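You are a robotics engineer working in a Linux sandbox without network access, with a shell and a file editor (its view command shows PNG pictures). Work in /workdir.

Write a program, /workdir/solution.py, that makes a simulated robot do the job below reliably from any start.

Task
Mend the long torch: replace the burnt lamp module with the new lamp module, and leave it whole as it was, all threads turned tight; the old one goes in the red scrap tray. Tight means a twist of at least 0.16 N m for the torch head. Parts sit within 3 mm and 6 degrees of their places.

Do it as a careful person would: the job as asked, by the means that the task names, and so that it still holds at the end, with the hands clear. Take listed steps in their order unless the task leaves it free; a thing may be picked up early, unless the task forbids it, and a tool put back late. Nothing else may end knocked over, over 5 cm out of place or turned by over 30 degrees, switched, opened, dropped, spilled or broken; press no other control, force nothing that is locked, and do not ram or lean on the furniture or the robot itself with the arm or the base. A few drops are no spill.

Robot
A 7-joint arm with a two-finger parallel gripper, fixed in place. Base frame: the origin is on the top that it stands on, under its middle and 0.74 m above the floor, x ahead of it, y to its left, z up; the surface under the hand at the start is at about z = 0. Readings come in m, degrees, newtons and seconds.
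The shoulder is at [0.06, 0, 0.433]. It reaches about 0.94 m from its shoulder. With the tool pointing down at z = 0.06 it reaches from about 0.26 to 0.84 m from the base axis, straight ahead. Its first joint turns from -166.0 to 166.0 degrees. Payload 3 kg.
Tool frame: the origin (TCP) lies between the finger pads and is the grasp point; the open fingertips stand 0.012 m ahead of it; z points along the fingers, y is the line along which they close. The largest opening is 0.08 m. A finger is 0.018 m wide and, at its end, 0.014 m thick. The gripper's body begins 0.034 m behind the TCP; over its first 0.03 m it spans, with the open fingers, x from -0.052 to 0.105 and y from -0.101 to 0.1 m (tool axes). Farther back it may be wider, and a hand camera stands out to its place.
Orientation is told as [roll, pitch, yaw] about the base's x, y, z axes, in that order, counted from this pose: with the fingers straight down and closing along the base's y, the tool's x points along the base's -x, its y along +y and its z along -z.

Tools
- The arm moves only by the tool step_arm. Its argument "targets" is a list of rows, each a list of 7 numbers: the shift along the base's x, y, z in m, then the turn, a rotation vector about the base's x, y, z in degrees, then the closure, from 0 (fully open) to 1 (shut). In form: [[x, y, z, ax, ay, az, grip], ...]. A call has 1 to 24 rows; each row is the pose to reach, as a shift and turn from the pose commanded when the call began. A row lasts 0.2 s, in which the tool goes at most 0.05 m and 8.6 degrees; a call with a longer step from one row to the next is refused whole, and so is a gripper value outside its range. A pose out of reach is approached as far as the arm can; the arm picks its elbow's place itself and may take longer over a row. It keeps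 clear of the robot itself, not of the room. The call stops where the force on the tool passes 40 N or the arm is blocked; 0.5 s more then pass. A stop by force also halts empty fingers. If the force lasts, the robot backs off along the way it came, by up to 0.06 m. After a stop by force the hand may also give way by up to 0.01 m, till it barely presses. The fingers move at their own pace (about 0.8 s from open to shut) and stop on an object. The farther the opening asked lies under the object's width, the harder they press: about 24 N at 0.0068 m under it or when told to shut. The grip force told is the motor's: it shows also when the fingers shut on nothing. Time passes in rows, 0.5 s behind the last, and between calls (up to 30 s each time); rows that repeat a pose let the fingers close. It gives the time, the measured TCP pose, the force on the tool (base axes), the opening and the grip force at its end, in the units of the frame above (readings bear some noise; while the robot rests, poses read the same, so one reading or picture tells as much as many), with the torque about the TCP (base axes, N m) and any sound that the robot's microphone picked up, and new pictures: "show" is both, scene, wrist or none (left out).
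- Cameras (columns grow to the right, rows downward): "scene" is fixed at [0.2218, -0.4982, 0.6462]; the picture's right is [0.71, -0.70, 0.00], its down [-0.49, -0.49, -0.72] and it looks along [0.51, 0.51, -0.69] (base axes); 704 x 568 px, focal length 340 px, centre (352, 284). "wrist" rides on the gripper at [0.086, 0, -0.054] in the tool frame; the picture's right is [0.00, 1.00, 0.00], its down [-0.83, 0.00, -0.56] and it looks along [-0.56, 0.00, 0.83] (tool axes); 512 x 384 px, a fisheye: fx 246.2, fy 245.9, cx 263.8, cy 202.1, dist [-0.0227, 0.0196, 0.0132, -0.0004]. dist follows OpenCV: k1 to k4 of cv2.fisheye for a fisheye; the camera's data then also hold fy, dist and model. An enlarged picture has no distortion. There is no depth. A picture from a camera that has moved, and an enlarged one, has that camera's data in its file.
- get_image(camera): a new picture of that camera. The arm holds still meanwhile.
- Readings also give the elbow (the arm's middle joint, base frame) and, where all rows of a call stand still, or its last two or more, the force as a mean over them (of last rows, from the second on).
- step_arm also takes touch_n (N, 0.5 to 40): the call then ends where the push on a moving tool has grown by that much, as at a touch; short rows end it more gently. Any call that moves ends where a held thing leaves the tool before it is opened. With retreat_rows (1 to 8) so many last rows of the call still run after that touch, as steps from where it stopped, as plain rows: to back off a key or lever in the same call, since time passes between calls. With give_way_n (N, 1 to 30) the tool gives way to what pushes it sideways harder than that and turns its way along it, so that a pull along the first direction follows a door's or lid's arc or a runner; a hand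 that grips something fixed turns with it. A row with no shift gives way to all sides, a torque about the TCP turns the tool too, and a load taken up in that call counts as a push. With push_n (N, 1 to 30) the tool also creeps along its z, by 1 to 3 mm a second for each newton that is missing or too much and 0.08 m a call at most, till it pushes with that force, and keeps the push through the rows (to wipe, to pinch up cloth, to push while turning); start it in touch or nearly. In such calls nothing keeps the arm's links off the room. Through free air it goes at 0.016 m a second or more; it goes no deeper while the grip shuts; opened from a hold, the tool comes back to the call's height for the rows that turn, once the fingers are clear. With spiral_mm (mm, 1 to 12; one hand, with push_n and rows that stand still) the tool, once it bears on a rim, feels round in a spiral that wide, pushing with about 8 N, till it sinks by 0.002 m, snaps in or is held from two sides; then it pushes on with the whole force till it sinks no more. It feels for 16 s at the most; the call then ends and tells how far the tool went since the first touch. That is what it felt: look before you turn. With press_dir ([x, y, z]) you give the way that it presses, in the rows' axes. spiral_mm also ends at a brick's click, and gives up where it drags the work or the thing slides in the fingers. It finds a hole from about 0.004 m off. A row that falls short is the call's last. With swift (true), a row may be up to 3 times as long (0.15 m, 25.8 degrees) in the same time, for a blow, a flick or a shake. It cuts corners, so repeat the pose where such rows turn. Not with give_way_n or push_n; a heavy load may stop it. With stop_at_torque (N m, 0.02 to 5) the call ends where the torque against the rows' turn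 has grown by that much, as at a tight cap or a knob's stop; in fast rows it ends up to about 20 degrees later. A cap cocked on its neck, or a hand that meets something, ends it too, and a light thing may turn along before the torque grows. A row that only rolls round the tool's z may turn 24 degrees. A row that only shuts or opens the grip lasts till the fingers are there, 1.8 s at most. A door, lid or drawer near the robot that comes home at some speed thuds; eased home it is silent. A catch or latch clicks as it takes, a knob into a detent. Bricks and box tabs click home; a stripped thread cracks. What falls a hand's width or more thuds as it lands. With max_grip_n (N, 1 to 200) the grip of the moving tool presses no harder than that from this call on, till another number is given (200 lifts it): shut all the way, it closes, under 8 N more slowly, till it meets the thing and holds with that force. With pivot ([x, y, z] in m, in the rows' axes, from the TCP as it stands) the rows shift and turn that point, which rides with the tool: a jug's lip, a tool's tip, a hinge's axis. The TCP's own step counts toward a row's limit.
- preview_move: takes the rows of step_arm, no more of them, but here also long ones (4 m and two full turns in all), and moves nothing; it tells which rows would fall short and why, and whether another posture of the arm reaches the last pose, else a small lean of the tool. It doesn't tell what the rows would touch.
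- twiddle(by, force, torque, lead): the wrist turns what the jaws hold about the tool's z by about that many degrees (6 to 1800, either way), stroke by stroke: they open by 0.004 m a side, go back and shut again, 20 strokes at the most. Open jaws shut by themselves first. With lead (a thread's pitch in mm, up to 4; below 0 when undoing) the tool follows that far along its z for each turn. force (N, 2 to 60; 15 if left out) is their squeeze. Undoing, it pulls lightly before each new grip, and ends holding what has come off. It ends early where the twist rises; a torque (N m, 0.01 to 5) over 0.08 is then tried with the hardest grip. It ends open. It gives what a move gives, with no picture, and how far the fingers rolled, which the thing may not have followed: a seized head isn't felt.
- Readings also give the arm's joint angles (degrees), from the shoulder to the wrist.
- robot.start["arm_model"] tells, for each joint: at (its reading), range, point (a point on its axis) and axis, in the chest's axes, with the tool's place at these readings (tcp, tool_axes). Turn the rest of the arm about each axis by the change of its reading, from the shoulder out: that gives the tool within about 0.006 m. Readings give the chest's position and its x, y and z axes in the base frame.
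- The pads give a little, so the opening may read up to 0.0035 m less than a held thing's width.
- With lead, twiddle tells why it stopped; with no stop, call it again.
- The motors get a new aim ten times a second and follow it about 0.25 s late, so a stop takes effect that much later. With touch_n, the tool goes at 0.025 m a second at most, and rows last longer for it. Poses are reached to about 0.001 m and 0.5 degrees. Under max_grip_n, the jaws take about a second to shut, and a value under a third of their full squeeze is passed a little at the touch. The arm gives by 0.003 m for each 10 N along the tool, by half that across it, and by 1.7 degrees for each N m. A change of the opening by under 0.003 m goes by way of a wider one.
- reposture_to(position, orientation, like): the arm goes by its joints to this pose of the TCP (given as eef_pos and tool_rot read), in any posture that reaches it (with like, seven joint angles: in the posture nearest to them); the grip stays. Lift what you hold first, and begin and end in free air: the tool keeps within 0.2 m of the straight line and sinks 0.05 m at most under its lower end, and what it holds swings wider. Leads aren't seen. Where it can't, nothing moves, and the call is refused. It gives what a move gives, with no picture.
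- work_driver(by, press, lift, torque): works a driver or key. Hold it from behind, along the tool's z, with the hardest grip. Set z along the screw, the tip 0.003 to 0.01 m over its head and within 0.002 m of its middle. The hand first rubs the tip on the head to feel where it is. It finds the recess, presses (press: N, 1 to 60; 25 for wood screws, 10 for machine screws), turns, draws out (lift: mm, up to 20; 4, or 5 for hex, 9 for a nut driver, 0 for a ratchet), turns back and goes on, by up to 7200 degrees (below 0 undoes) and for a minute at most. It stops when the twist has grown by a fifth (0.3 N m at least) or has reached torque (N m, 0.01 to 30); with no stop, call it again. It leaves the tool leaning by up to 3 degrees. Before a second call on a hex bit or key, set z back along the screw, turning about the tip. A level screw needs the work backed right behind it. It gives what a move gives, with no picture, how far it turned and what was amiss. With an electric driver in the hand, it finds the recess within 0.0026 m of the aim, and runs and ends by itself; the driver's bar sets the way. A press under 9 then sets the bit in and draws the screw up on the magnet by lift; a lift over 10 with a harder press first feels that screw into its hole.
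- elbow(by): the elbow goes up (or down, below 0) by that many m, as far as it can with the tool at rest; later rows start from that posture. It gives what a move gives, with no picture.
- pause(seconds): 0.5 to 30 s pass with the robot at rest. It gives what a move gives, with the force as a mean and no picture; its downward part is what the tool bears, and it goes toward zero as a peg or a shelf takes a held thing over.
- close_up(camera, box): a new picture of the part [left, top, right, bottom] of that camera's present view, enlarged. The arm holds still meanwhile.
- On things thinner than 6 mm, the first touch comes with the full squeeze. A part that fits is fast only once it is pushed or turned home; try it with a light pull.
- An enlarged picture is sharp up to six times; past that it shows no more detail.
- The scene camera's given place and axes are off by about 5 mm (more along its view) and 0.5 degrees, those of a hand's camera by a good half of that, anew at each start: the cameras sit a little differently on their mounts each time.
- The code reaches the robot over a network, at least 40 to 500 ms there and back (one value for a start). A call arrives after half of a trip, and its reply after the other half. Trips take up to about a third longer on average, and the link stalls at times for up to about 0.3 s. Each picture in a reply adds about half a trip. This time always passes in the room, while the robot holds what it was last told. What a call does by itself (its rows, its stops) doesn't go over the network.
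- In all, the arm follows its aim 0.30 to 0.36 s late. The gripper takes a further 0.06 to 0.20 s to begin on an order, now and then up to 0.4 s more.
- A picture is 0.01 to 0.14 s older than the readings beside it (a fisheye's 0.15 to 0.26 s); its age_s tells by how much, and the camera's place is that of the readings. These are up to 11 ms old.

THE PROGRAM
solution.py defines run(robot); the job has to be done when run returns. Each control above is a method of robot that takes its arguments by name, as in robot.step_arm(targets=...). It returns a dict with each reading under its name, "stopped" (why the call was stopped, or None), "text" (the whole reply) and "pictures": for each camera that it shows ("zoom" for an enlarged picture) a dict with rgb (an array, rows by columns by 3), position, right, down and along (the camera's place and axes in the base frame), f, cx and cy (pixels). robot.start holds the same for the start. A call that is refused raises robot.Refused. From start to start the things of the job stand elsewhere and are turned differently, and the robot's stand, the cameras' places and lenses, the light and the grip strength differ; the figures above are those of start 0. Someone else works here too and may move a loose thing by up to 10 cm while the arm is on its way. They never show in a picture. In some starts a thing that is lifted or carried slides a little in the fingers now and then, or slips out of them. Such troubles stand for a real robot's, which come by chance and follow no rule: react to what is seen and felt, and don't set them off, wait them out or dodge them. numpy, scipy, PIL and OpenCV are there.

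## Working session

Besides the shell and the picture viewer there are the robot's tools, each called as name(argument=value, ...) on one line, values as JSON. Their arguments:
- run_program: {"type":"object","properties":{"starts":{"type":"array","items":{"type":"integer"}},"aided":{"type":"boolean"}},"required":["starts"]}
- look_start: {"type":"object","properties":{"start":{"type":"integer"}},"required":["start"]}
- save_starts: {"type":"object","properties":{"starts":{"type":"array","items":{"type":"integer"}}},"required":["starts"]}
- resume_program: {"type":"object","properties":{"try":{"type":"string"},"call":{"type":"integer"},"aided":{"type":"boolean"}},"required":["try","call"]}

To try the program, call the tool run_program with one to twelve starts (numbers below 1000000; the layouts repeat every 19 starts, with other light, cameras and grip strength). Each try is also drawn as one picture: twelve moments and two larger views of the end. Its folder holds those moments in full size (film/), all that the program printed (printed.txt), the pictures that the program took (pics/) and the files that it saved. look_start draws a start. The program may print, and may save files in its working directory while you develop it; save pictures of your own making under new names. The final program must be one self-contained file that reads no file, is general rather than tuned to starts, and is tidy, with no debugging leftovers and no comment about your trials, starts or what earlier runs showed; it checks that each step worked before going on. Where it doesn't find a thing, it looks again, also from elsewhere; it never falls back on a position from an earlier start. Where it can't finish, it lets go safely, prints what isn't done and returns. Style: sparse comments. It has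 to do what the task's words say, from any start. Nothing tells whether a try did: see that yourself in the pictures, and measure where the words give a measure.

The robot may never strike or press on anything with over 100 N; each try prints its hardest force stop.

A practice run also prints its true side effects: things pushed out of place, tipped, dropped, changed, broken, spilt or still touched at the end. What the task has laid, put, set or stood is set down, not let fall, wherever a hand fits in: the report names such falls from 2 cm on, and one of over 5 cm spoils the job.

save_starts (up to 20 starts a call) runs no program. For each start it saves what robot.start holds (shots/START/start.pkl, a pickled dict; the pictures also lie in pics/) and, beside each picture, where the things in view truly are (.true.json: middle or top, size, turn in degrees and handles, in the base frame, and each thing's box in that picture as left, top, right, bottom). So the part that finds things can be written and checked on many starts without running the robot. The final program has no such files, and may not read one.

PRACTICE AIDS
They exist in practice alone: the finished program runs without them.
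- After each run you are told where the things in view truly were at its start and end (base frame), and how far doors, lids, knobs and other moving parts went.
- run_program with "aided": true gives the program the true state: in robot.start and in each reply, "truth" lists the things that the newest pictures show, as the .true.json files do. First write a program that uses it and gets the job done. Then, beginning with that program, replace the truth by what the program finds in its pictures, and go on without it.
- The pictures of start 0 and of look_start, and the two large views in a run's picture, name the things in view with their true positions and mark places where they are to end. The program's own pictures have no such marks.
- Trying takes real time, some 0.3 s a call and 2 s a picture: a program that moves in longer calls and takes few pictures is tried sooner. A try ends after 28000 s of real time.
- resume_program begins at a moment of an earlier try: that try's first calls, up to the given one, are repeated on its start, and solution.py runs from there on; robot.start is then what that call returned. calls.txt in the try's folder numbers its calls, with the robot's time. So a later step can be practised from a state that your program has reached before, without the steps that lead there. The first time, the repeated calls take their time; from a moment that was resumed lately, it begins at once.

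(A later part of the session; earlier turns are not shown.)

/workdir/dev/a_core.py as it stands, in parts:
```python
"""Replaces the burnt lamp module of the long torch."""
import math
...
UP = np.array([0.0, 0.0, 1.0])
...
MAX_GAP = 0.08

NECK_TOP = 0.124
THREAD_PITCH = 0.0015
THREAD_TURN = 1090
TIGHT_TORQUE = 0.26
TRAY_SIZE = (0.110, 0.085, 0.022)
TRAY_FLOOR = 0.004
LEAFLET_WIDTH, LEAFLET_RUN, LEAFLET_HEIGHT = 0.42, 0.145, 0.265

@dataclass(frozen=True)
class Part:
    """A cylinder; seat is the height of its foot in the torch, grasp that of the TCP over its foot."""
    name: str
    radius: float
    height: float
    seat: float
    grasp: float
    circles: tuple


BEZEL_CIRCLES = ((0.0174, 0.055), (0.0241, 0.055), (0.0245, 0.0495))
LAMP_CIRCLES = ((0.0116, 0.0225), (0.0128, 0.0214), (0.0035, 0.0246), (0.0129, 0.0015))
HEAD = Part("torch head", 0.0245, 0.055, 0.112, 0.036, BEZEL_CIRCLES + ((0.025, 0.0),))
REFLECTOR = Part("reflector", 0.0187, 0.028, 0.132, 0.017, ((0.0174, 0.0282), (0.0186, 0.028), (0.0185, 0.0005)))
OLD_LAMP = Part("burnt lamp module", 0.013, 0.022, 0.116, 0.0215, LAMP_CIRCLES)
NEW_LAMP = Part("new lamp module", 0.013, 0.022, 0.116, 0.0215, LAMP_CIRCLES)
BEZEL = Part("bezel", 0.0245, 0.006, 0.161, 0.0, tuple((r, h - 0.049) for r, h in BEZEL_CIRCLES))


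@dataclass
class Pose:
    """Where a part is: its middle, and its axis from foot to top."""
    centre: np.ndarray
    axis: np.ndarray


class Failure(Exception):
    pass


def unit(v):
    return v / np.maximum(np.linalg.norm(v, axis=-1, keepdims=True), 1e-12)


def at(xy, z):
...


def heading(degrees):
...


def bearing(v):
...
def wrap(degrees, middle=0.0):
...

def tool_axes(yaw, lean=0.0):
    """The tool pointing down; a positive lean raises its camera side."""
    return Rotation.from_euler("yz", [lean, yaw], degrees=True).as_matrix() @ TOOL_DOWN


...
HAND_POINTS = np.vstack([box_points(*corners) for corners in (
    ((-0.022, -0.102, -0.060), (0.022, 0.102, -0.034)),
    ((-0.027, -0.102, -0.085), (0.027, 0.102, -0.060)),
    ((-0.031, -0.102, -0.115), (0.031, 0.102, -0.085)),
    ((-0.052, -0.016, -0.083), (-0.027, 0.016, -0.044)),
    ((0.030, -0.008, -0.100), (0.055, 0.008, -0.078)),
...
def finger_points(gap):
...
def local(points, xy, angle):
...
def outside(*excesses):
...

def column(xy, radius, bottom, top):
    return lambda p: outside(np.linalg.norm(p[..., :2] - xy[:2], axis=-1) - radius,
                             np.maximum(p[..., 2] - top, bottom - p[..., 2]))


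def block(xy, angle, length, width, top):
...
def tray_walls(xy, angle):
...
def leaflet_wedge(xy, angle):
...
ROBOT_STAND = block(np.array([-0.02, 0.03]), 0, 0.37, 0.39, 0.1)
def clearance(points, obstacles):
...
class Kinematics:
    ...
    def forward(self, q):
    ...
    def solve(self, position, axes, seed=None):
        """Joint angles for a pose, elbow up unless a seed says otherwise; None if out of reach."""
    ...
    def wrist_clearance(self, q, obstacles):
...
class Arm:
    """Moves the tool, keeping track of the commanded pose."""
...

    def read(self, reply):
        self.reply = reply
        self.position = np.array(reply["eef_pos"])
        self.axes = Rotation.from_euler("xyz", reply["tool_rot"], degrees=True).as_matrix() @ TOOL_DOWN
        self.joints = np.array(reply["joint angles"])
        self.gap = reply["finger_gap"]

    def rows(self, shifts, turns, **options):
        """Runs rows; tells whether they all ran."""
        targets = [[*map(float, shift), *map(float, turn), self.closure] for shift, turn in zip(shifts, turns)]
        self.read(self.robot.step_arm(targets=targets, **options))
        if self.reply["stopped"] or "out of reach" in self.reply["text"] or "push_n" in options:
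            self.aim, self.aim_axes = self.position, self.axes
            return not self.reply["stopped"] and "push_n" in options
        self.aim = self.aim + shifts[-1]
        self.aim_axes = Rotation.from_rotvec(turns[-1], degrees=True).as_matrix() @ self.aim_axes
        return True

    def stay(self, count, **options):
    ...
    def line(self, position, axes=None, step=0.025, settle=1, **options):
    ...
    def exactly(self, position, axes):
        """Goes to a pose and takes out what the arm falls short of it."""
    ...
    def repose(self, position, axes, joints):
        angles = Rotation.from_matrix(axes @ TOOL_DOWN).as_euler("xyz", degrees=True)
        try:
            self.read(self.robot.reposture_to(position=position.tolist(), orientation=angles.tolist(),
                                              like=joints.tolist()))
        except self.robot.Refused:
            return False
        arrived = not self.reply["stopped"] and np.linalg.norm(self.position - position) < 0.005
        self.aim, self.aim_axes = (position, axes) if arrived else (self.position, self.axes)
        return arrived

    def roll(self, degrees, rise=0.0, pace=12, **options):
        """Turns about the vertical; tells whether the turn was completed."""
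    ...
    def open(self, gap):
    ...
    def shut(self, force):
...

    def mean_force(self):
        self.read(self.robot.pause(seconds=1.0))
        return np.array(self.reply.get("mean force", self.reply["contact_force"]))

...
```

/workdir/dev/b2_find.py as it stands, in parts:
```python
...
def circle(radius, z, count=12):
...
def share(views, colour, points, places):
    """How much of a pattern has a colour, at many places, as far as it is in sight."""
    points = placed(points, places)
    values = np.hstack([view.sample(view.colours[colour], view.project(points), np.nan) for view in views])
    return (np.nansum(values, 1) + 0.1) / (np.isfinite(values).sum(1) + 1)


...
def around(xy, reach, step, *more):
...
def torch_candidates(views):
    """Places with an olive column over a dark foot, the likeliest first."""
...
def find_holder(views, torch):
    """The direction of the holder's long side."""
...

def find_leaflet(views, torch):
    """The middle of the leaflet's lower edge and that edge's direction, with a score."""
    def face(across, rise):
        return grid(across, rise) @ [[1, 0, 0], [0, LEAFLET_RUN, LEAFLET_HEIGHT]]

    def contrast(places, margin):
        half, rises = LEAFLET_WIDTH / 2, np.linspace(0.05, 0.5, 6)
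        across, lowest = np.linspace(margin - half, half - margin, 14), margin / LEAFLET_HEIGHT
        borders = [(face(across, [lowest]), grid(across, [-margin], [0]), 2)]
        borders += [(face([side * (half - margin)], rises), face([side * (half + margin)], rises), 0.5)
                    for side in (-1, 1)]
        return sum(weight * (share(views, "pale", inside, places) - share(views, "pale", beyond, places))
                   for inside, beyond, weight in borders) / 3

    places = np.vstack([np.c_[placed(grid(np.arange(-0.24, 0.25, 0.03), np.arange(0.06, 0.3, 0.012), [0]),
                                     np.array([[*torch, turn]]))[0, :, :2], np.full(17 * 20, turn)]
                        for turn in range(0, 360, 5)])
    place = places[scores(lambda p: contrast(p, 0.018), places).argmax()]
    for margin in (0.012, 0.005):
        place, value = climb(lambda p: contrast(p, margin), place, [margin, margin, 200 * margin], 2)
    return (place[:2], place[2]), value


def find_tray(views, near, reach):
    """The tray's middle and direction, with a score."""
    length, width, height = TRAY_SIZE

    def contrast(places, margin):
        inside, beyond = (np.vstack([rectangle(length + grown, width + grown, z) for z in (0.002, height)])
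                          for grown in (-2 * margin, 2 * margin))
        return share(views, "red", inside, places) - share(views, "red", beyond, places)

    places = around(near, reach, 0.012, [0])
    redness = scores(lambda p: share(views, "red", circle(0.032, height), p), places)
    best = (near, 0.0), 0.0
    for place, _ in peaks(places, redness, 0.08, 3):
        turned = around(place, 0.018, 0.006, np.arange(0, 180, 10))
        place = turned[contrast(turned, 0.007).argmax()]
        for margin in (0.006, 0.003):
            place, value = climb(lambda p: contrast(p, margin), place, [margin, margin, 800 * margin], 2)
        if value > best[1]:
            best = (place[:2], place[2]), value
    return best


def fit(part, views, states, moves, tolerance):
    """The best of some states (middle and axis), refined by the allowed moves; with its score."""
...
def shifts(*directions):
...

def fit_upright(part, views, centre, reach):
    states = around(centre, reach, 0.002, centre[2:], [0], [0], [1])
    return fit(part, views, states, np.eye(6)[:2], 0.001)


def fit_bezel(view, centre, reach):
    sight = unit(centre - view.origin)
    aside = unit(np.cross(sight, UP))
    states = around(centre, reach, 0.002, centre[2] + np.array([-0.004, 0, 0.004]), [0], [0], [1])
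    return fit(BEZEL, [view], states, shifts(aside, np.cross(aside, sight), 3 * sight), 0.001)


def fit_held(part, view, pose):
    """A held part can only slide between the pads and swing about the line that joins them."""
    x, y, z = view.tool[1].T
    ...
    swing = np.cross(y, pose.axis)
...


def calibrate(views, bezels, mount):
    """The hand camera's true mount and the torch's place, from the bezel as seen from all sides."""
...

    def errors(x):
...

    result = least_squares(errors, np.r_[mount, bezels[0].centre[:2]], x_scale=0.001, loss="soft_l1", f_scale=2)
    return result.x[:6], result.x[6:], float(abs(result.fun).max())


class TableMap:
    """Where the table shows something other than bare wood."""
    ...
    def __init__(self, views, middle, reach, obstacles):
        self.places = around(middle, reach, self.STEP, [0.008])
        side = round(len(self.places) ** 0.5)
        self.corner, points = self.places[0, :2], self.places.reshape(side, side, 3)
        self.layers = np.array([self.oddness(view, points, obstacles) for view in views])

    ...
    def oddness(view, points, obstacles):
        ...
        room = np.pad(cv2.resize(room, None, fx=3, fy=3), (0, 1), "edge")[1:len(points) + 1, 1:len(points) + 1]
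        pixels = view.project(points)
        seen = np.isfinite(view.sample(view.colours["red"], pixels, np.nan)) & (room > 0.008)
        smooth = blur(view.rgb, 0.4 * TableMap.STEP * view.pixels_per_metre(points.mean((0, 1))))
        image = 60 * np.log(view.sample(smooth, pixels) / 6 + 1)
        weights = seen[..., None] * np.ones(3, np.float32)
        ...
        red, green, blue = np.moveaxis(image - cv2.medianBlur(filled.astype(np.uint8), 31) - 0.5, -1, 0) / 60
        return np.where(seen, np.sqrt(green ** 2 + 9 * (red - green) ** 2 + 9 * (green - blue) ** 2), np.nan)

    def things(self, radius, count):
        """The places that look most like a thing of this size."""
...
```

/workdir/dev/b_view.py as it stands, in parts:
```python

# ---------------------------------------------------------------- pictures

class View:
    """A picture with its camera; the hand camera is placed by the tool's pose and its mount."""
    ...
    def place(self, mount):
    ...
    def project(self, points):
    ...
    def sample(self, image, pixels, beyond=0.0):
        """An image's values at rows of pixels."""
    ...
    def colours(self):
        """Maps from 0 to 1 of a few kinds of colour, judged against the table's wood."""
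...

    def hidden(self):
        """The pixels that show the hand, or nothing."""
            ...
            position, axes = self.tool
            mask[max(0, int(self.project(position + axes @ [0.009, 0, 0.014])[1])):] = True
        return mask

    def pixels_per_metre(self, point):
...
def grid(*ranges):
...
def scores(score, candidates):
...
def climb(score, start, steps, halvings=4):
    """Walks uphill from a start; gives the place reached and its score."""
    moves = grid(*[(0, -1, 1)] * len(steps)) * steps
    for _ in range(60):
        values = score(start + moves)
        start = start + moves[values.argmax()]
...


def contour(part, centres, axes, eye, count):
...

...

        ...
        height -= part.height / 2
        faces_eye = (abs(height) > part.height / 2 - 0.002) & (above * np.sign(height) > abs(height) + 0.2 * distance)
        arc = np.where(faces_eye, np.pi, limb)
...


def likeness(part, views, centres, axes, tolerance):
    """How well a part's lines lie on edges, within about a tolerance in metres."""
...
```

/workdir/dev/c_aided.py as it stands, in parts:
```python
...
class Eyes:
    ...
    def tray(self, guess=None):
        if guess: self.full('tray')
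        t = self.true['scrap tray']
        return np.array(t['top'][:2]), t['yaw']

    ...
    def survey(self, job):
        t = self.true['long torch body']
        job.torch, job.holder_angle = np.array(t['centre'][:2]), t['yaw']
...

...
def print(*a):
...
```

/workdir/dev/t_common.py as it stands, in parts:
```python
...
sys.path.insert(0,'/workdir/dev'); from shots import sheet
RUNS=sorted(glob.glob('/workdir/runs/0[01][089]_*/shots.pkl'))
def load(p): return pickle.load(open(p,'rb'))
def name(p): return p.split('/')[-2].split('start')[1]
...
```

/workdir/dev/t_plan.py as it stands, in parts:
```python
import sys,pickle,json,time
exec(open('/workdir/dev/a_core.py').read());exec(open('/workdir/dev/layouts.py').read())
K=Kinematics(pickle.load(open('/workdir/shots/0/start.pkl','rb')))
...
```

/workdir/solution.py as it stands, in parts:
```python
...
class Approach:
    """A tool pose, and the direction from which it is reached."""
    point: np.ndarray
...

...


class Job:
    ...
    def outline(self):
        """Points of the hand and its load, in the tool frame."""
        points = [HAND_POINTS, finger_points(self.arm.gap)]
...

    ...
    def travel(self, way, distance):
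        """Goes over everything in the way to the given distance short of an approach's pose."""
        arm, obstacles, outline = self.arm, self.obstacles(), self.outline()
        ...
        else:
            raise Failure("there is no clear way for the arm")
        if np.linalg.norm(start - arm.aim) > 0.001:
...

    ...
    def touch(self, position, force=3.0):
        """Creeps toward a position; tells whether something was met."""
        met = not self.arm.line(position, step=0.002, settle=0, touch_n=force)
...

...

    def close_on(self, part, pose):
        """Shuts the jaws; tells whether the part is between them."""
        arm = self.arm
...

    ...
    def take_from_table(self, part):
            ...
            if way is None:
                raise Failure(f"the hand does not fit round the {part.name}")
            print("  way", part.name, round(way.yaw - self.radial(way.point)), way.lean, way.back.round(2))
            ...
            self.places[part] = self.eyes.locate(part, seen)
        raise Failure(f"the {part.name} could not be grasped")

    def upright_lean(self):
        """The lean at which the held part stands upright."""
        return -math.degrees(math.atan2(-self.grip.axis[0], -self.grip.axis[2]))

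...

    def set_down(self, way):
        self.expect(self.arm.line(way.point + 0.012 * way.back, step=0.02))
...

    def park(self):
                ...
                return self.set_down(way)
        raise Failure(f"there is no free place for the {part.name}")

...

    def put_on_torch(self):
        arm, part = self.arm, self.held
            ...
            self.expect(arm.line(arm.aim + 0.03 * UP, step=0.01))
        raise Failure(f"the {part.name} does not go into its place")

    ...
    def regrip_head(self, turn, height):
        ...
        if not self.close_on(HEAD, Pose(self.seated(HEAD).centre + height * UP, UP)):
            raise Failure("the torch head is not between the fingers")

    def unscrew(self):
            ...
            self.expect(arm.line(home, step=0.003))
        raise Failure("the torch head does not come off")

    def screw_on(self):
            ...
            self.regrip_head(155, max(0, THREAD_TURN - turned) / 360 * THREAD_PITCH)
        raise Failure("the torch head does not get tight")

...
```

```bash
cd /workdir; mkdir -p dev/old; cp dev/d_job.py dev/c_aided.py dev/old/; python3 - <<'EOF'
s=open('dev/a_core.py').read()
a=s.index('@dataclass(frozen=True)'); b=s.index('class Failure')
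s=s[:a]+'''@dataclass(frozen=True)
class Part:
    """A cylinder. Its foot is at seat in the torch; grasp and the circles (radius, height) count from its foot."""
    name: str
    radius: float
    height: float
    seat: float
    grasp: float
    circles: tuple
    olive: bool = False


LAMP_CIRCLES = ((0.0115, 0.0223), (0.0128, 0.0214), (0.0035, 0.0247),
                (0.0129, 0.0126), (0.0129, 0.0096), (0.0129, 0.0066), (0.0128, 0.0014))
OLD_LAMP = Part("burnt lamp module", 0.0129, 0.022, 0.116, 0.0215, LAMP_CIRCLES)
NEW_LAMP = Part("new lamp module", 0.0129, 0.022, 0.116, 0.0215, LAMP_CIRCLES, olive=True)
REFLECTOR = Part("reflector", 0.0187, 0.028, 0.132, 0.017, ((0.0175, 0.0282), (0.0187, 0.028), (0.0187, 0.0006)))
HEAD = Part("torch head", 0.0245, 0.055, 0.112, 0.036,
            ((0.0174, 0.055), (0.0242, 0.055), (0.0243, 0.049), (0.0243, 0.0007)), olive=True)
BEZEL = Part("bezel", 0.0243, 0.006, 0.161, 0.0, ((0.0174, 0.006), (0.0241, 0.006), (0.0243, 0.0001)))
NECK = Part("neck", 0.0188, 0.011, 0.113, 0.0, ((0.014, 0.011), (0.0186, 0.011), (0.024, 0.0)))


@dataclass
class Pose:
    """Where a part is: its middle, and its axis from foot to top."""
    centre: np.ndarray
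    axis: np.ndarray

    @property
    def tilt(self):
        return math.degrees(math.acos(np.clip(self.axis[2], -1, 1)))


'''+s[b:]
s=s.replace("NECK_TOP = 0.124\n","")
s=s.replace('''def tool_axes(yaw''','''def extent(part, cosine):
    """Half of a part's size along a direction that has this cosine with its axis."""
    return part.height / 2 * abs(cosine) + part.radius * math.sqrt(max(0.0, 1 - cosine ** 2))


def rims(part, pose):
    side = unit(np.cross(pose.axis, [0.3, 0.9, 0.1]))
    angles = np.radians(np.arange(0, 360, 20))[:, None]
    ring = part.radius * (np.cos(angles) * side + np.sin(angles) * np.cross(pose.axis, side))
    return np.vstack([pose.centre + ring + end * part.height * pose.axis for end in (-0.5, 0.5)])


def tool_axes(yaw''')
s=s.replace('''def column(xy, radius, bottom, top):
    return lambda p: outside(np.linalg.norm(p[..., :2] - xy[:2], axis=-1) - radius,
                             np.maximum(p[..., 2] - top, bottom - p[..., 2]))
''','''def cylinder(pose, radius, height):
    def distance(p):
        along = (p - pose.centre) @ pose.axis
        across = np.linalg.norm(p - pose.centre - along[..., None] * pose.axis, axis=-1)
        return outside(across - radius, abs(along) - height / 2)
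    return distance


def column(xy, radius, bottom, top):
    return cylinder(Pose(at(xy, (bottom + top) / 2), UP), radius, top - bottom)
''')
s=s.replace('''    def read(self, reply):
        self.reply = reply
''','''    def read(self, reply):
        self.stopped = reply.get("stopped")
''')
s=s.replace('''        self.read(self.robot.step_arm(targets=targets, **options))
        if self.reply["stopped"] or "out of reach" in self.reply["text"] or "push_n" in options:
            self.aim, self.aim_axes = self.position, self.axes
            return not self.reply["stopped"] and "push_n" in options
''','''        reply = self.robot.step_arm(targets=targets, **options)
        self.read(reply)
        if self.stopped or "out of reach" in reply["text"] or "push_n" in options:
            self.aim, self.aim_axes = self.position, self.axes
            return False
''')
s=s.replace('not self.reply["stopped"] and np','not self.stopped and np')
a=s.index('    def mean_force')
s=s[:a]+'''    def pause(self, seconds):
        reply = self.robot.pause(seconds=seconds)
        self.read(reply)
        return reply

    def load(self):
        reply = self.pause(1.0)
        return -reply.get("mean force", reply["contact_force"])[2]

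    def twist(self):
        return float(np.mean([self.pause(0.5)["wrist_torque"][2] for _ in range(3)]))
'''
open('dev/a_core.py','w').write(s)

s=open('dev/b_view.py').read()
s=s.replace("abs(height) + 0.2 * distance","abs(height) + 0.05 * distance")
s=s.replace('''    moves = grid(*[(0, -1, 1)] * len(steps)) * steps
''','''    moves = grid(*[(0, -1, 1)] * len(steps))
    moves = moves[abs(moves).sum(1) <= (3 if len(steps) <= 3 else 2)] * steps
''')
s=s.replace('''    def hidden(self):''','''    def colour(self, name, points):
        """A kind of colour at rows of points; not a number where they are not in the picture."""
        return self.sample(self.colours[name], self.project(points), np.nan)

    def sees(self, point, obstacles=()):
        ray = point + np.arange(0.03, 0.3, 0.01)[:, None] * unit(self.origin - point)
        return np.isfinite(self.colour("red", point[None, None])).all() and all(d(ray).min() > 0 for d in obstacles)

    def hidden(self):''')
s=s.replace('''            mask[max(0, int(self.project(position + axes @ [0.009, 0, 0.014])[1])):] = True''','''            mask[max(0, int(self.project(position + axes @ [0.009, 0, 0.014])[1])):] = True''')
open('dev/b_view.py','w').write(s)

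s=open('dev/b2_find.py').read()
s=s.replace("view.sample(view.colours[colour], view.project(points), np.nan) for view","view.colour(colour, points) for view")
s=s.replace('''def fit_bezel(''','''def fit_free(part, views, states):
    first = states[scores(lambda s: likeness(part, views, s[:, :3], s[:, 3:], 0.0013), states).argmax()]
    aside = unit(np.cross(first[3:], [0.3, 0.9, 0.1]))
    swings = np.c_[np.zeros((2, 3)), 50 * np.array([aside, np.cross(first[3:], aside)])]
    return fit(part, views, first[None], np.vstack([np.eye(6)[:3], swings]), 0.0013)


def resting_states(part, xy, floors, reach, step):
    """The states of a part that stands, stands on its top, or lies near a place."""
    floors = np.array(floors)
    standing = [around(xy, reach, step, floors + part.height / 2, [0], [0], [up]) for up in (1, -1)]
    lying = [around(xy, reach, step, floors[:1] + part.radius, *heading(angle)[:, None]) for angle in range(0, 360, 15)]
    return *standing, np.vstack(lying)


def fit_resting(part, views, xy, floors, reach):
    upright, inverted, lying = (fit_free(part, views, s) for s in resting_states(part, xy, floors, reach, 0.0025))
    reverse = fit_free(part, views, np.r_[lying[0].centre, -lying[0].axis] + shifts(
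        *np.arange(-0.004, 0.005, 0.001)[:, None] * lying[0].axis))
    return max(upright, inverted, lying, reverse, key=lambda found: found[1])


def has_colour(part, views, pose):
    """Whether the side of a part that faces the cameras looks as it should."""
    values = []
    for view in views:
        sight = view.origin - pose.centre
        side = pose.centre + part.radius * unit(sight - sight @ pose.axis * pose.axis)
        points = side + np.linspace(-0.3, 0.3, 7)[None, :, None] * part.height * pose.axis
        values.append(view.colour("olive", points))
    values = np.hstack(values)
    values = values[np.isfinite(values)]
    return len(values) == 0 or (values.mean() > 0.3 if part.olive else values.mean() < 0.8)


def fit_bezel(''')
s=s.replace('''        pixels = view.project(points)
        seen = np.isfinite(view.sample(view.colours["red"], pixels, np.nan)) & (room > 0.008)''','''        foreign = view.colour("red", points) + view.colour("pale", points)
        seen = np.isfinite(foreign) & (room > 0.008)''')
s=s.replace("view.sample(smooth, pixels)","view.sample(smooth, view.project(points))")
s=s.replace('''        return np.where(seen, np.sqrt(green ** 2 + 9 * (red - green) ** 2 + 9 * (green - blue) ** 2), np.nan)
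''','''        odd = np.sqrt(green ** 2 + 9 * (red - green) ** 2 + 9 * (green - blue) ** 2)
        return np.where(seen, np.maximum(odd, 0.5 * foreign), np.nan)

    def bare(self, xy, radius):
        near = np.linalg.norm(self.places[:, :2] - xy, axis=1) < radius
        odd = np.fmin.reduce(self.layers).ravel()[near]
        return np.isfinite(odd).mean() > 0.5 and (odd > 0.4).sum() * self.STEP ** 2 < 0.016 ** 2
''')
s=s.replace('''        self.corner, points = self.places[0, :2], self.places.reshape(side, side, 3)
''','''        points = self.places.reshape(side, side, 3)
''')
s+='''

def guesses(part, views, table):
    """The poses on the table at which a part may be, the likeliest first."""
    found = []
    for xy, _ in table.things(part.radius, 12):
        seeing = [view for view in views if view.sees(at(xy, 0.015), table.obstacles)]
        if seeing:
            states = np.vstack(resting_states(part, xy, [0.0], 0.6 * part.radius + 0.005, 0.003))
            values = scores(lambda s: likeness(part, seeing, s[:, :3], s[:, 3:], 0.0015), states)
            found.append((Pose(*np.split(states[values.argmax()], 2)), values.max()))
    return sorted(found, key=lambda guess: -guess[1])


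class Eyes:
    """The hand camera."""

    def __init__(self, robot, arm):
        self.robot, self.arm = robot, arm
        self.lens = robot.start["pictures"]["wrist"]
        given = View(self.lens)
        self.mount = np.r_[(given.origin - arm.position) @ arm.axes,
                           Rotation.from_matrix(arm.axes.T @ given.axes).as_rotvec()]

    def view(self, picture):
        return View(picture, (self.arm.position, self.arm.axes), self.mount)

    def wide(self):
        return self.view(self.robot.get_image(camera="wrist")["pictures"]["wrist"])

    def zoom(self, point, reach):
        whole = self.view(self.lens)
        half = max(43, reach * whole.pixels_per_metre(point))
        middle, limit = whole.project(point), np.array(whole.rgb.shape[1::-1]) - 1
        low, high = np.clip(middle - half, 0, limit).astype(int), np.clip(middle + half, 0, limit).astype(int)
        if (high - low).min() < half:
            return self.wide()
        return self.view(self.robot.close_up(camera="wrist", box=[*low.tolist(), *high.tolist()])["pictures"]["zoom"])

    def locate(self, part, pose, reach=0.012):
        """A part's exact pose, if it is still about where it was."""
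        views = [self.zoom(pose.centre, max(part.radius, part.height / 2) + reach + 0.01)]
        if pose.tilt < 1:
            seen, value = fit_upright(part, views, pose.centre, reach)
        else:
            seen, value = fit_free(part, views, around(pose.centre, reach, 0.002, pose.centre[2:], *pose.axis[:, None]))
        return seen if value > GOOD_FIT and has_colour(part, views, seen) else None

    def in_hand(self, part, grip):
        """A held part's pose in the tool frame, given the one it last had."""
        position, axes = self.arm.position, self.arm.axes
        if abs(grip.axis[1]) > 0.5:
            return grip
        pose = Pose(position + axes @ grip.centre, axes @ grip.axis)
        seen, value = fit_held(part, self.zoom(pose.centre + 0.004 * axes[:, 2], part.radius + 0.024), pose)
        return Pose((seen.centre - position) @ axes, seen.axis @ axes) if value > GOOD_FIT else grip
'''
s=s.replace('''        self.places = around(middle, reach, self.STEP, [0.008])
''','''        self.places, self.obstacles = around(middle, reach, self.STEP, [0.008]), obstacles
''')
open('dev/b2_find.py','w').write(s)
s=open('dev/a_core.py').read()
s=s.replace("TRAY_SIZE = (","GOOD_FIT = 0.42\nLOOKOUT = 0.33\nTRAY_SIZE = (")
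open('dev/a_core.py','w').write(s)
EOF
cat > dev/d_job.py <<'EOF'


# ---------------------------------------------------------------- the job

class Dropped(Exception):
    pass


@dataclass
class Approach:
    """A tool pose, and the direction from which it is reached."""
    point: np.ndarray
    yaw: float
    lean: float = 0.0
    slanted: bool = False

    def __post_init__(self):
        self.axes = tool_axes(self.yaw, self.lean)
        self.back = -self.axes[:, 2] if self.slanted else UP


LEANS = (0, 10, -10, 20, -18, 30, -25)
LEAN_LIMITS = (-25, 45)
TURNS = sorted(range(-105, 200, 5), key=lambda turn: abs(turn - 30))


class Job:
    def __init__(self, robot):
        self.robot = robot
        self.arm = Arm(robot)
        self.kinematics = self.arm.kinematics
        self.eyes = Eyes(robot, self.arm)
        self.torch = self.holder_angle = self.leaflet = self.tray = self.table = None
        self.places = {}
        self.held = self.grip = None
        self.way_out = UP
        self.to_do = ["taking the torch apart", "scrapping the burnt lamp module",
                      "putting the torch together with the new lamp module", "tightening the torch head"]

    # ------------------------------------------------------------ moving about

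    def obstacles(self, without=None):
        if self.leaflet is None:
            return [lambda p: p[..., 2] - LEAFLET_HEIGHT - 0.005]
        found = [ROBOT_STAND, leaflet_wedge(*self.leaflet),
                 column(self.torch, 0.015, 0, 0.102), column(self.torch, 0.024, 0.102, NECK.seat),
                 column(self.torch, NECK.radius, NECK.seat, NECK.seat + NECK.height),
                 block(self.torch, self.holder_angle, 0.058, 0.058, 0.042),
                 block(self.torch, self.holder_angle, 0.118, 0.069, 0.010)]
        if self.tray:
            found.append(tray_walls(*self.tray))
        return found + [cylinder(pose, part.radius, part.height + 0.008)
                        for part, pose in self.places.items() if part is not without]

    def outline(self):
        """Points of the hand and its load, in the tool frame."""
        load = [rims(self.held, self.grip)] if self.held else []
        return np.vstack([HAND_POINTS, finger_points(self.arm.gap), *load])

    def radial(self, point):
        return bearing(point[:2] - self.kinematics.shoulder[:2])

    def within_reach(self, xy, near, far):
        shoulder = self.kinematics.shoulder[:2]
        return shoulder + unit(xy[:2] - shoulder) * np.clip(np.linalg.norm(xy[:2] - shoulder), near, far)

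    def postures(self, xy, leans):
        return [(self.radial(xy) + turn, lean) for lean in leans for turn in TURNS]

    def plan(self, target, postures, gap, without=None, wanted=0.02, least=0.002):
        """The first posture (yaw, lean) that leaves room, else the roomiest; target gives the TCP's place for each."""
        obstacles, fingers = self.obstacles(without), finger_points(gap)
        steps = np.array([0, 0.015, 0.03, 0.045, 0.06, 0.08, 0.1, 0.14, 0.2])[:, None, None]
        best, best_room = None, least
        for yaw, lean in postures:
            for slanted in (False, True)[:2 if lean else 1]:
                way = Approach(target(yaw, lean), yaw, lean, slanted)
                path = way.point + steps * way.back
                room = clearance(path + fingers @ way.axes.T, obstacles) + 0.004
                room = wanted if room > 0.012 else room
                if room <= best_room:
                    continue
                hand = path + HAND_POINTS @ way.axes.T
                room = min(room, hand[..., 2].min() + 0.012, clearance(hand, obstacles))
                if room <= best_room or hand[..., 2].min() < 0.005:
                    continue
                joints = self.kinematics.solve(way.point, way.axes)
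                if joints is None or self.kinematics.wrist_clearance(joints, obstacles) < 0.01:
                    continue
                if self.kinematics.solve(way.point + 0.14 * way.back, way.axes) is None:
                    continue
                if room >= wanted:
                    return way
                best, best_room = way, room + 0.0005
        return best

    def travel(self, way, distance=0.0):
        """Goes over everything in the way to the given distance short of an approach's pose."""
        arm, obstacles, outline = self.arm, self.obstacles(), self.outline()
        goal = way.point + distance * way.back
        for height in np.arange(0.07, 0.46, 0.02):
            start = arm.aim + self.way_out * max(0, min(height - arm.aim[2], 0.14 * self.way_out[2])) / self.way_out[2]
            end = goal + way.back * max(0, min(height - goal[2], (0.14 - distance) * way.back[2])) / way.back[2]
            rise, fall = at(start, max(height, start[2])), at(end, max(height, end[2]))
            first = self.kinematics.solve(rise, arm.aim_axes, arm.joints)
            last = self.kinematics.solve(fall, way.axes)
            if first is None or last is None:
                continue
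            poses = [self.kinematics.forward(q) for q in np.linspace(first, last, 24)]
            swept = np.array([tcp + outline @ axes.T for tcp, axes, _, _ in poses])
            if min(clearance(swept, obstacles), swept[..., 2].min()) > 0.018:
                break
        else:
            raise Failure("there is no clear way for the arm")
        for point in (start, rise):
            if np.linalg.norm(point - arm.aim) > 0.001:
                self.expect(arm.line(point, settle=0))
        self.expect(arm.repose(fall, way.axes, last))
        self.way_out = way.back
        if np.linalg.norm(end - arm.aim) > 0.001 and way.slanted:
            self.expect(arm.line(end, settle=0))
        self.expect(arm.line(goal, settle=2))

    def expect(self, arrived=True):
        if self.held and (self.arm.gap < 0.01 or "left the tool" in (self.arm.stopped or "")):
            raise Dropped
        if not arrived:
            raise Failure(f"the arm did not get where it should ({self.arm.stopped})")

    def touch(self, position, step=0.002, force=3.0):
        """Creeps toward a position; tells whether something was met."""
        met = not self.arm.line(position, step=step, settle=0, touch_n=force)
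        self.expect()
        return met

    # ------------------------------------------------------------ looking about

    def look_round(self, xy, look, height=LOOKOUT, turns=(-60, 45, 150)):
        """Looks from three sides, from above a place or as near to it as is safe."""
        offset = xy[:2] - self.torch
        xy = self.within_reach(self.torch + unit(offset) * min(np.linalg.norm(offset), 0.2), 0.26, 0.72)
        if wrap(bearing(self.arm.aim_axes[:, 1]) - 90 - self.radial(xy), 45) > 45:
            turns = turns[::-1]
        seen = []
        for turn in turns:
            self.travel(Approach(at(xy, height), self.radial(xy) + turn))
            seen.append(look())
        return seen

    def find_torch(self):
        views = [View(self.robot.start["pictures"]["scene"]), self.eyes.view(self.eyes.lens)]
        sweep = [0.55 * heading(angle)[:2] for angle in (0, 40, -40, 80, -80, 120, -120)]
        for xy in [xy for xy, _ in torch_candidates(views)[:2]] + sweep:
            lookout = self.within_reach(xy - 0.06 * heading(self.radial(xy))[:2], 0.3, 0.47)
            self.travel(Approach(at(lookout, LOOKOUT + 0.02), self.radial(xy)))
            views.append(self.eyes.wide())
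            for guess, _ in torch_candidates(views):
                top = at(guess, BEZEL.seat + BEZEL.height / 2)
                bezel, value = fit_upright(BEZEL, [self.eyes.zoom(top, 0.075)], top, 0.045)
                if value > GOOD_FIT:
                    return bezel.centre[:2]
        raise Failure("the torch was not found")

    def sight_bezel(self):
        top = at(self.torch, BEZEL.seat + BEZEL.height / 2)
        view = self.eyes.zoom(top, 0.042)
        return view, *fit_bezel(view, top, 0.016)

    def calibrate(self, sightings, nominal):
        good = [(view, bezel) for view, bezel, value in sightings if value > GOOD_FIT]
        if len(good) < max(3, len(sightings) - 1):
            raise Failure("the torch head was not seen well enough")
        self.eyes.mount, self.torch = calibrate(*zip(*good), nominal)

    def survey(self):
        self.torch, nominal = self.find_torch(), self.eyes.mount
        views, sightings = zip(*self.look_round(self.torch, lambda: (self.eyes.wide(), self.sight_bezel())))
        self.calibrate(sightings, nominal)
        for view in views:
            view.place(self.eyes.mount)
        self.holder_angle = find_holder(views, self.torch)
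        self.leaflet = find_leaflet(views, self.torch)[0]
        self.places = {part: self.seated(part) for part in (OLD_LAMP, REFLECTOR, HEAD)}
        self.calibrate([*sightings, *self.look_round(self.torch, self.sight_bezel, 0.215, (-75, 45, 165))], nominal)
        for view in views:
            view.place(self.eyes.mount)
        self.leaflet = find_leaflet(views, self.torch)[0]
        self.find_tray(views, self.torch)
        self.table = TableMap(views, self.torch, 0.42, self.obstacles())
        found = guesses(NEW_LAMP, views, self.table)
        if found and found[0][1] > GOOD_FIT and found[0][0].tilt < 1:
            self.places[NEW_LAMP] = found[0][0]
        else:
            self.search(NEW_LAMP, self.torch)

    def lookouts(self, xy):
        return [xy[:2], *(self.torch + 0.2 * heading(self.radial(self.torch) + turn)[:2] for turn in (0, 90, -90, 180))]

    def find_tray(self, views, near):
        lookouts = self.lookouts(near)
        while True:
            tray, value = find_tray(views, near, 0.45)
            if value > 0.45:
                self.tray = tray
                return
            if not lookouts:
                raise Failure("the scrap tray was not found")
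            views = self.look_round(lookouts.pop(0), self.eyes.wide)

    def inspect(self, part, xy, floors):
        """Makes out how a part rests near a place, if it is there."""
        point, obstacles = at(xy, floors[0] + part.radius), self.obstacles()
        views = self.look_round(xy, lambda: self.eyes.zoom(point, part.height / 2 + 0.035), LOOKOUT - 0.02)
        views = [view for view in views if view.sees(point, obstacles)]
        if not views:
            return None
        pose, value = fit_resting(part, views, xy, floors, 0.014)
        if value < GOOD_FIT or not has_colour(part, views, pose):
            return None
        if pose.tilt < 6:
            foot = pose.centre[2] - part.height / 2
            floor = min((0.0, TRAY_FLOOR, part.seat), key=lambda z: abs(z - foot))
            pose = Pose(at(pose.centre, (floor if abs(floor - foot) < 0.0025 else foot) + part.height / 2), UP)
        return pose

    def search(self, part, near):
        """Finds a part that is not where it was thought to be."""
        self.places.pop(part, None)
        floors = [max(self.rim(), part.seat), *(part.seat + np.arange(0, 0.02, 0.004))]
        for lookout in self.lookouts(near):
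            pose = self.inspect(part, self.torch, floors) if np.linalg.norm(lookout - self.torch) < 0.04 else None
            if pose is None:
                views = self.look_round(lookout, self.eyes.wide)
                self.find_tray(views, self.tray[0])
                table = TableMap(views, lookout, 0.42, self.obstacles())
                tries = (self.inspect(part, guess.centre, [0.0, 0.006]) for guess, _ in guesses(part, views, table)[:3])
                pose = next(filter(None, tries), None)
            if pose:
                self.places[part] = pose
                return
        raise Failure(f"the {part.name} was not found")

    # ------------------------------------------------------------ taking

    def seated(self, part):
        return Pose(at(self.torch, part.seat + part.height / 2), UP)

    def on_torch(self, pose):
        return np.linalg.norm(pose.centre[:2] - self.torch) < 0.03 and pose.centre[2] > 0.1

    def rim(self):
        """The height of the torch with what is on it."""
        tops = [pose.centre[2] + part.height / 2 + 0.004 for part, pose in self.places.items() if self.on_torch(pose)]
        return max([NECK.seat + NECK.height, *tops])

    @staticmethod
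    def grasp_point(part, pose, lean, endwise=False):
        dip = 0.012 * math.cos(math.radians(lean)) + 0.009 * math.sin(math.radians(abs(lean)))
        if abs(pose.axis[2]) > 0.7:
            upward = pose.axis * np.sign(pose.axis[2])
            return pose.centre + (part.grasp - part.height / 2) * upward + max(0.0, dip - 0.012) * UP
        point = pose.centre + (not endwise) * (min(part.grasp, part.height - 0.003) - part.height / 2) * pose.axis
        return at(point, max(point[2], pose.centre[2] - extent(part, pose.axis[2]) + dip + 0.003))

    def grasp(self, part, pose):
        """An approach and an opening for a part, such that it can be turned upright as far as possible."""
        gap, side = 2 * part.radius + (0.016 if part.radius < 0.015 else 0.024), bearing(pose.axis)
        if pose.tilt < 1 and self.on_torch(pose):
            return Approach(self.grasp_point(part, pose, 0), self.radial(pose.centre) + 30), gap
        if pose.tilt < 10 or (part is OLD_LAMP and pose.tilt > 160):
            choices = [self.postures(pose.centre, LEANS)]
        elif pose.tilt > 150:
            choices = [self.postures(pose.centre, leans) for leans in ((-25, 45), (-18, 35), LEANS)]
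        elif pose.tilt < 45 or part is OLD_LAMP:
            choices = [[(side + turn, lean) for lean in LEANS for turn in (0, 180)]]
        else:
            choices = [[(side + 180, low), (side, high)] for low, high in ((-25, 45), (-18, 38), (-10, 30), (0, 20))]
            choices.append([(side + turn, lean) for lean in LEANS for turn in (0, 180)])
        tries = [(postures, gap, False) for postures in choices] + [(choices[-1], 2 * part.radius + 0.008, False)]
        if 45 < pose.tilt < 135:
            tries.append(([(side + turn, lean) for lean in LEANS for turn in (90, -90)], part.height + 0.022, True))
        for least in (0.006, 0.001):
            for postures, opening, endwise in tries:
                way = self.plan(lambda _, lean: self.grasp_point(part, pose, lean, endwise), postures, opening,
                                without=part, least=least)
                if way:
                    return way, opening
        raise Failure(f"the hand does not fit round the {part.name}")

    def close_on(self, part, pose):
        """Shuts the jaws; tells whether the part is between them."""
        arm = self.arm
        arm.shut(40)
        axis = pose.axis @ arm.axes
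        axis = unit(axis * ([0, 1, 0] if abs(axis[1]) > 0.7 else [1, 0, 1]))
        if abs(arm.gap - 2 * extent(part, axis[1])) > 0.0045:
            return False
        self.held, self.grip = part, Pose((pose.centre - arm.position) @ arm.axes * [1, 0, 1], axis)
        self.places.pop(part, None)
        return True

    def take(self, part):
        arm = self.arm
        for _ in range(8):
            pose = self.places[part]
            if part is HEAD and self.on_torch(pose) and pose.centre[2] < self.seated(HEAD).centre[2] + 0.007:
                return self.unscrew()
            way, gap = self.grasp(part, pose)
            self.travel(way, 0.06)
            arm.open(gap)
            seen = self.eyes.locate(part, pose)
            if seen is None:
                self.search(part, pose.centre)
                continue
            self.places[part] = seen
            if np.linalg.norm(seen.centre - pose.centre) > 0.004 or seen.axis @ pose.axis < 0.99:
                continue
            way.point = way.point + (seen.centre - pose.centre) * [1, 1, 0]
            if not self.touch(way.point + 0.003 * way.back, 0.004) and arm.exactly(way.point, way.axes):
                if self.close_on(part, seen):
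                    self.expect(arm.line(way.point + 0.012 * UP, step=0.004, settle=0))
                    self.expect(arm.line(arm.aim + 0.028 * way.back, step=0.01, settle=0))
                    return
                arm.open(gap)
            self.expect(arm.line(way.point + 0.06 * way.back))
        raise Failure(f"the {part.name} could not be grasped")

    # ------------------------------------------------------------ putting

    def upright_lean(self):
        """The lean at which the held part stands upright."""
        return math.degrees(math.atan2(self.grip.axis[0], -self.grip.axis[2])) if abs(self.grip.axis[1]) < 0.5 else 0

    def resting(self, xy, floor):
        """For plan: the TCP's place with the held part down on a floor."""
        def target(yaw, lean):
            axes = tool_axes(yaw, lean)
            return at(xy, floor + extent(self.held, (axes @ self.grip.axis)[2])) - axes @ self.grip.centre
        return target

    def let_go(self, slack):
        arm = self.arm
        pose = Pose(arm.position + arm.axes @ self.grip.centre, arm.axes @ self.grip.axis)
        arm.open(2 * extent(self.held, self.grip.axis[1]) + slack)
        self.held = None
        return pose

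    def set_down(self, way, xy, floor):
        """Sets the held part down and sees how it has come to rest; tells whether the floor was as expected."""
        arm, part = self.arm, self.held
        self.grip = self.eyes.in_hand(part, self.grip)
        point = self.resting(xy, floor)(way.yaw, way.lean)
        met = self.touch(point + 0.008 * way.back, 0.005) or self.touch(at(arm.aim, point[2] - 0.012))
        if not met or arm.position[2] > point[2] + 0.008:
            self.expect(arm.line(point + 0.07 * way.back))
            return False
        pose = self.let_go(0.014)
        self.expect(arm.line(arm.aim + 0.06 * way.back, step=0.012, settle=2))
        views = [self.eyes.zoom(pose.centre, part.height / 2 + 0.04)]
        seen, value = fit_upright(part, views, at(pose.centre, floor + part.height / 2), 0.016)
        if pose.tilt < 45 and value > GOOD_FIT:
            self.places[part] = seen
        else:
            self.search(part, pose.centre)
        return True

    def free_spots(self):
        spots = np.vstack([at(self.torch, 0) + circle(radius, 0.01, 36) for radius in np.arange(0.11, 0.27, 0.025)])
        reach = np.linalg.norm(spots[:, :2] - self.kinematics.shoulder[:2], axis=1)
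        room = np.min([distance(spots) for distance in self.obstacles()], 0)
        usable = (reach > 0.3) & (reach < 0.72) & (room > 0.05)
        spots, room = spots[usable, :2], room[usable]
        cost = np.linalg.norm(spots - self.torch, axis=1) + 2 * np.maximum(0, 0.08 - room)
        for xy in [self.tray[0]] + [pose.centre[:2] for pose in self.places.values() if not self.on_torch(pose)]:
            cost += 3 * np.maximum(0, 0.15 - np.linalg.norm(spots - xy, axis=1))
        return (xy for xy in spots[np.argsort(cost)] if self.table.bare(xy, 0.045))

    def park(self):
        """Stands the held part on bare table; tells whether it is upright there."""
        part, taken = self.held, []
        self.expect(self.arm.stay(2))
        self.grip = self.eyes.in_hand(part, self.grip)
        lean = float(np.clip(self.upright_lean(), *LEAN_LIMITS))
        for share_of_lean in (1, 0.8, 0.5):
            for xy in self.free_spots():
                if len(taken) > 4 or any(np.linalg.norm(xy - other) < 0.07 for other in taken):
                    continue
                way = self.plan(self.resting(xy, 0), self.postures(xy, [share_of_lean * lean]), self.arm.gap + 0.024,
                                least=0.016)
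                if way:
                    self.travel(way, 0.07)
                    load = Pose(self.arm.position + self.arm.axes @ self.grip.centre, self.arm.axes @ self.grip.axis)
                    table = TableMap([self.eyes.wide()], xy, 0.09, [*self.obstacles(), cylinder(load, part.radius, part.height)])
                    if table.bare(xy, 0.04) and self.set_down(way, xy, 0):
                        return self.places[part].tilt < 1
                    taken.append(xy)
        raise Failure(f"there is no free place for the {part.name}")

    def in_tray(self, pose):
        along, across, z = local(pose.centre, *self.tray)
        return abs(along) < TRAY_SIZE[0] / 2 - 0.008 and abs(across) < TRAY_SIZE[1] / 2 - 0.008 and z < 0.025

    def scrap(self):
        """Sets the held part into the tray; tells whether it is there."""
        part = self.held
        for _ in range(5):
            xy = self.tray[0]
            way = self.plan(self.resting(xy, TRAY_FLOOR), self.postures(xy, LEANS), self.arm.gap + 0.014)
            if way is None:
                raise Failure("the hand does not fit into the scrap tray")
            self.travel(way, 0.09)
            self.find_tray([self.eyes.wide()], xy)
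            if np.linalg.norm(self.tray[0] - xy) < 0.01 and np.linalg.norm(self.arm.aim - way.point) < 0.1:
                if self.set_down(way, xy, TRAY_FLOOR):
                    return self.in_tray(self.places[part])
        raise Failure(f"the {part.name} could not be set into the scrap tray")

    def over_seat(self, xy):
        yaw, lean = self.radial(self.torch) + 45, self.upright_lean()
        return Approach(self.resting(xy, self.held.seat)(yaw, lean), yaw, lean)

    def put_on_torch(self, below):
        """Sets the held part onto the one below it in the torch; tells whether it sits there."""
        arm, part = self.arm, self.held
        if abs(self.grip.axis[1]) > 0.5 or not -32 < self.upright_lean() < 40:
            self.park()
            return False
        depth = self.rim() - part.seat
        allowed = 0.007 if part is HEAD else 0.002
        for _ in range(4):
            self.travel(self.over_seat(self.torch), depth + 0.05)
            base = self.eyes.locate(below, self.seated(below), 0.005)
            if base is None and below is not NECK:
                self.park()
                self.search(below, self.torch)
                if not self.sits(below):
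                    self.carry(below, self.put_on_torch, BELOW[below])
                return False
            if base and below is NECK:
                self.torch = base.centre[:2]
            self.grip = self.eyes.in_hand(part, self.grip)
            way = self.over_seat(base.centre if part is REFLECTOR else self.torch)
            self.expect(arm.exactly(way.point + (depth + 0.003) * UP, way.axes))
            before = self.grip
            self.grip = self.eyes.in_hand(part, before)
            if np.linalg.norm(self.grip.centre - before.centre) > 0.001:
                continue
            self.touch(at(arm.aim, way.point[2] - 0.004))
            if arm.position[2] - way.point[2] > allowed:
                arm.stay(3, push_n=8, spiral_mm=4, press_dir=[0, 0, -1])
                self.expect()
            if arm.position[2] - way.point[2] < allowed:
                self.expect(arm.line(at(way.point, arm.position[2] + 0.0005), step=0.002))
                if part is HEAD:
                    return self.screw_on()
                self.let_go(0.018)
                self.expect(arm.line(arm.aim + 0.06 * UP, step=0.012, settle=2))
                seen = self.eyes.locate(part, self.seated(part), 0.005)
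                if seen is None:
                    self.search(part, self.torch)
                else:
                    self.places[part] = seen
                return self.sits(part)
            self.expect(arm.line(arm.aim + 0.03 * UP, step=0.01))
        raise Failure(f"the {part.name} does not go into its place")

    def sits(self, part):
        pose = self.places[part]
        return pose.tilt < 1 and np.linalg.norm(pose.centre - self.seated(part).centre) < 0.0028

    def carry(self, part, deliver, *details):
        """Takes a part and delivers it, fetching it again if it slips or does not end as it should."""
        for _ in range(8):
            try:
                if part is OLD_LAMP and self.in_tray(self.places[part]) and not self.graspable(part):
                    return
                self.take(part)
                if deliver(*details):
                    return
            except Dropped:
                self.held = None
                near = self.arm.position
                self.arm.line(self.arm.aim + 0.05 * self.way_out)
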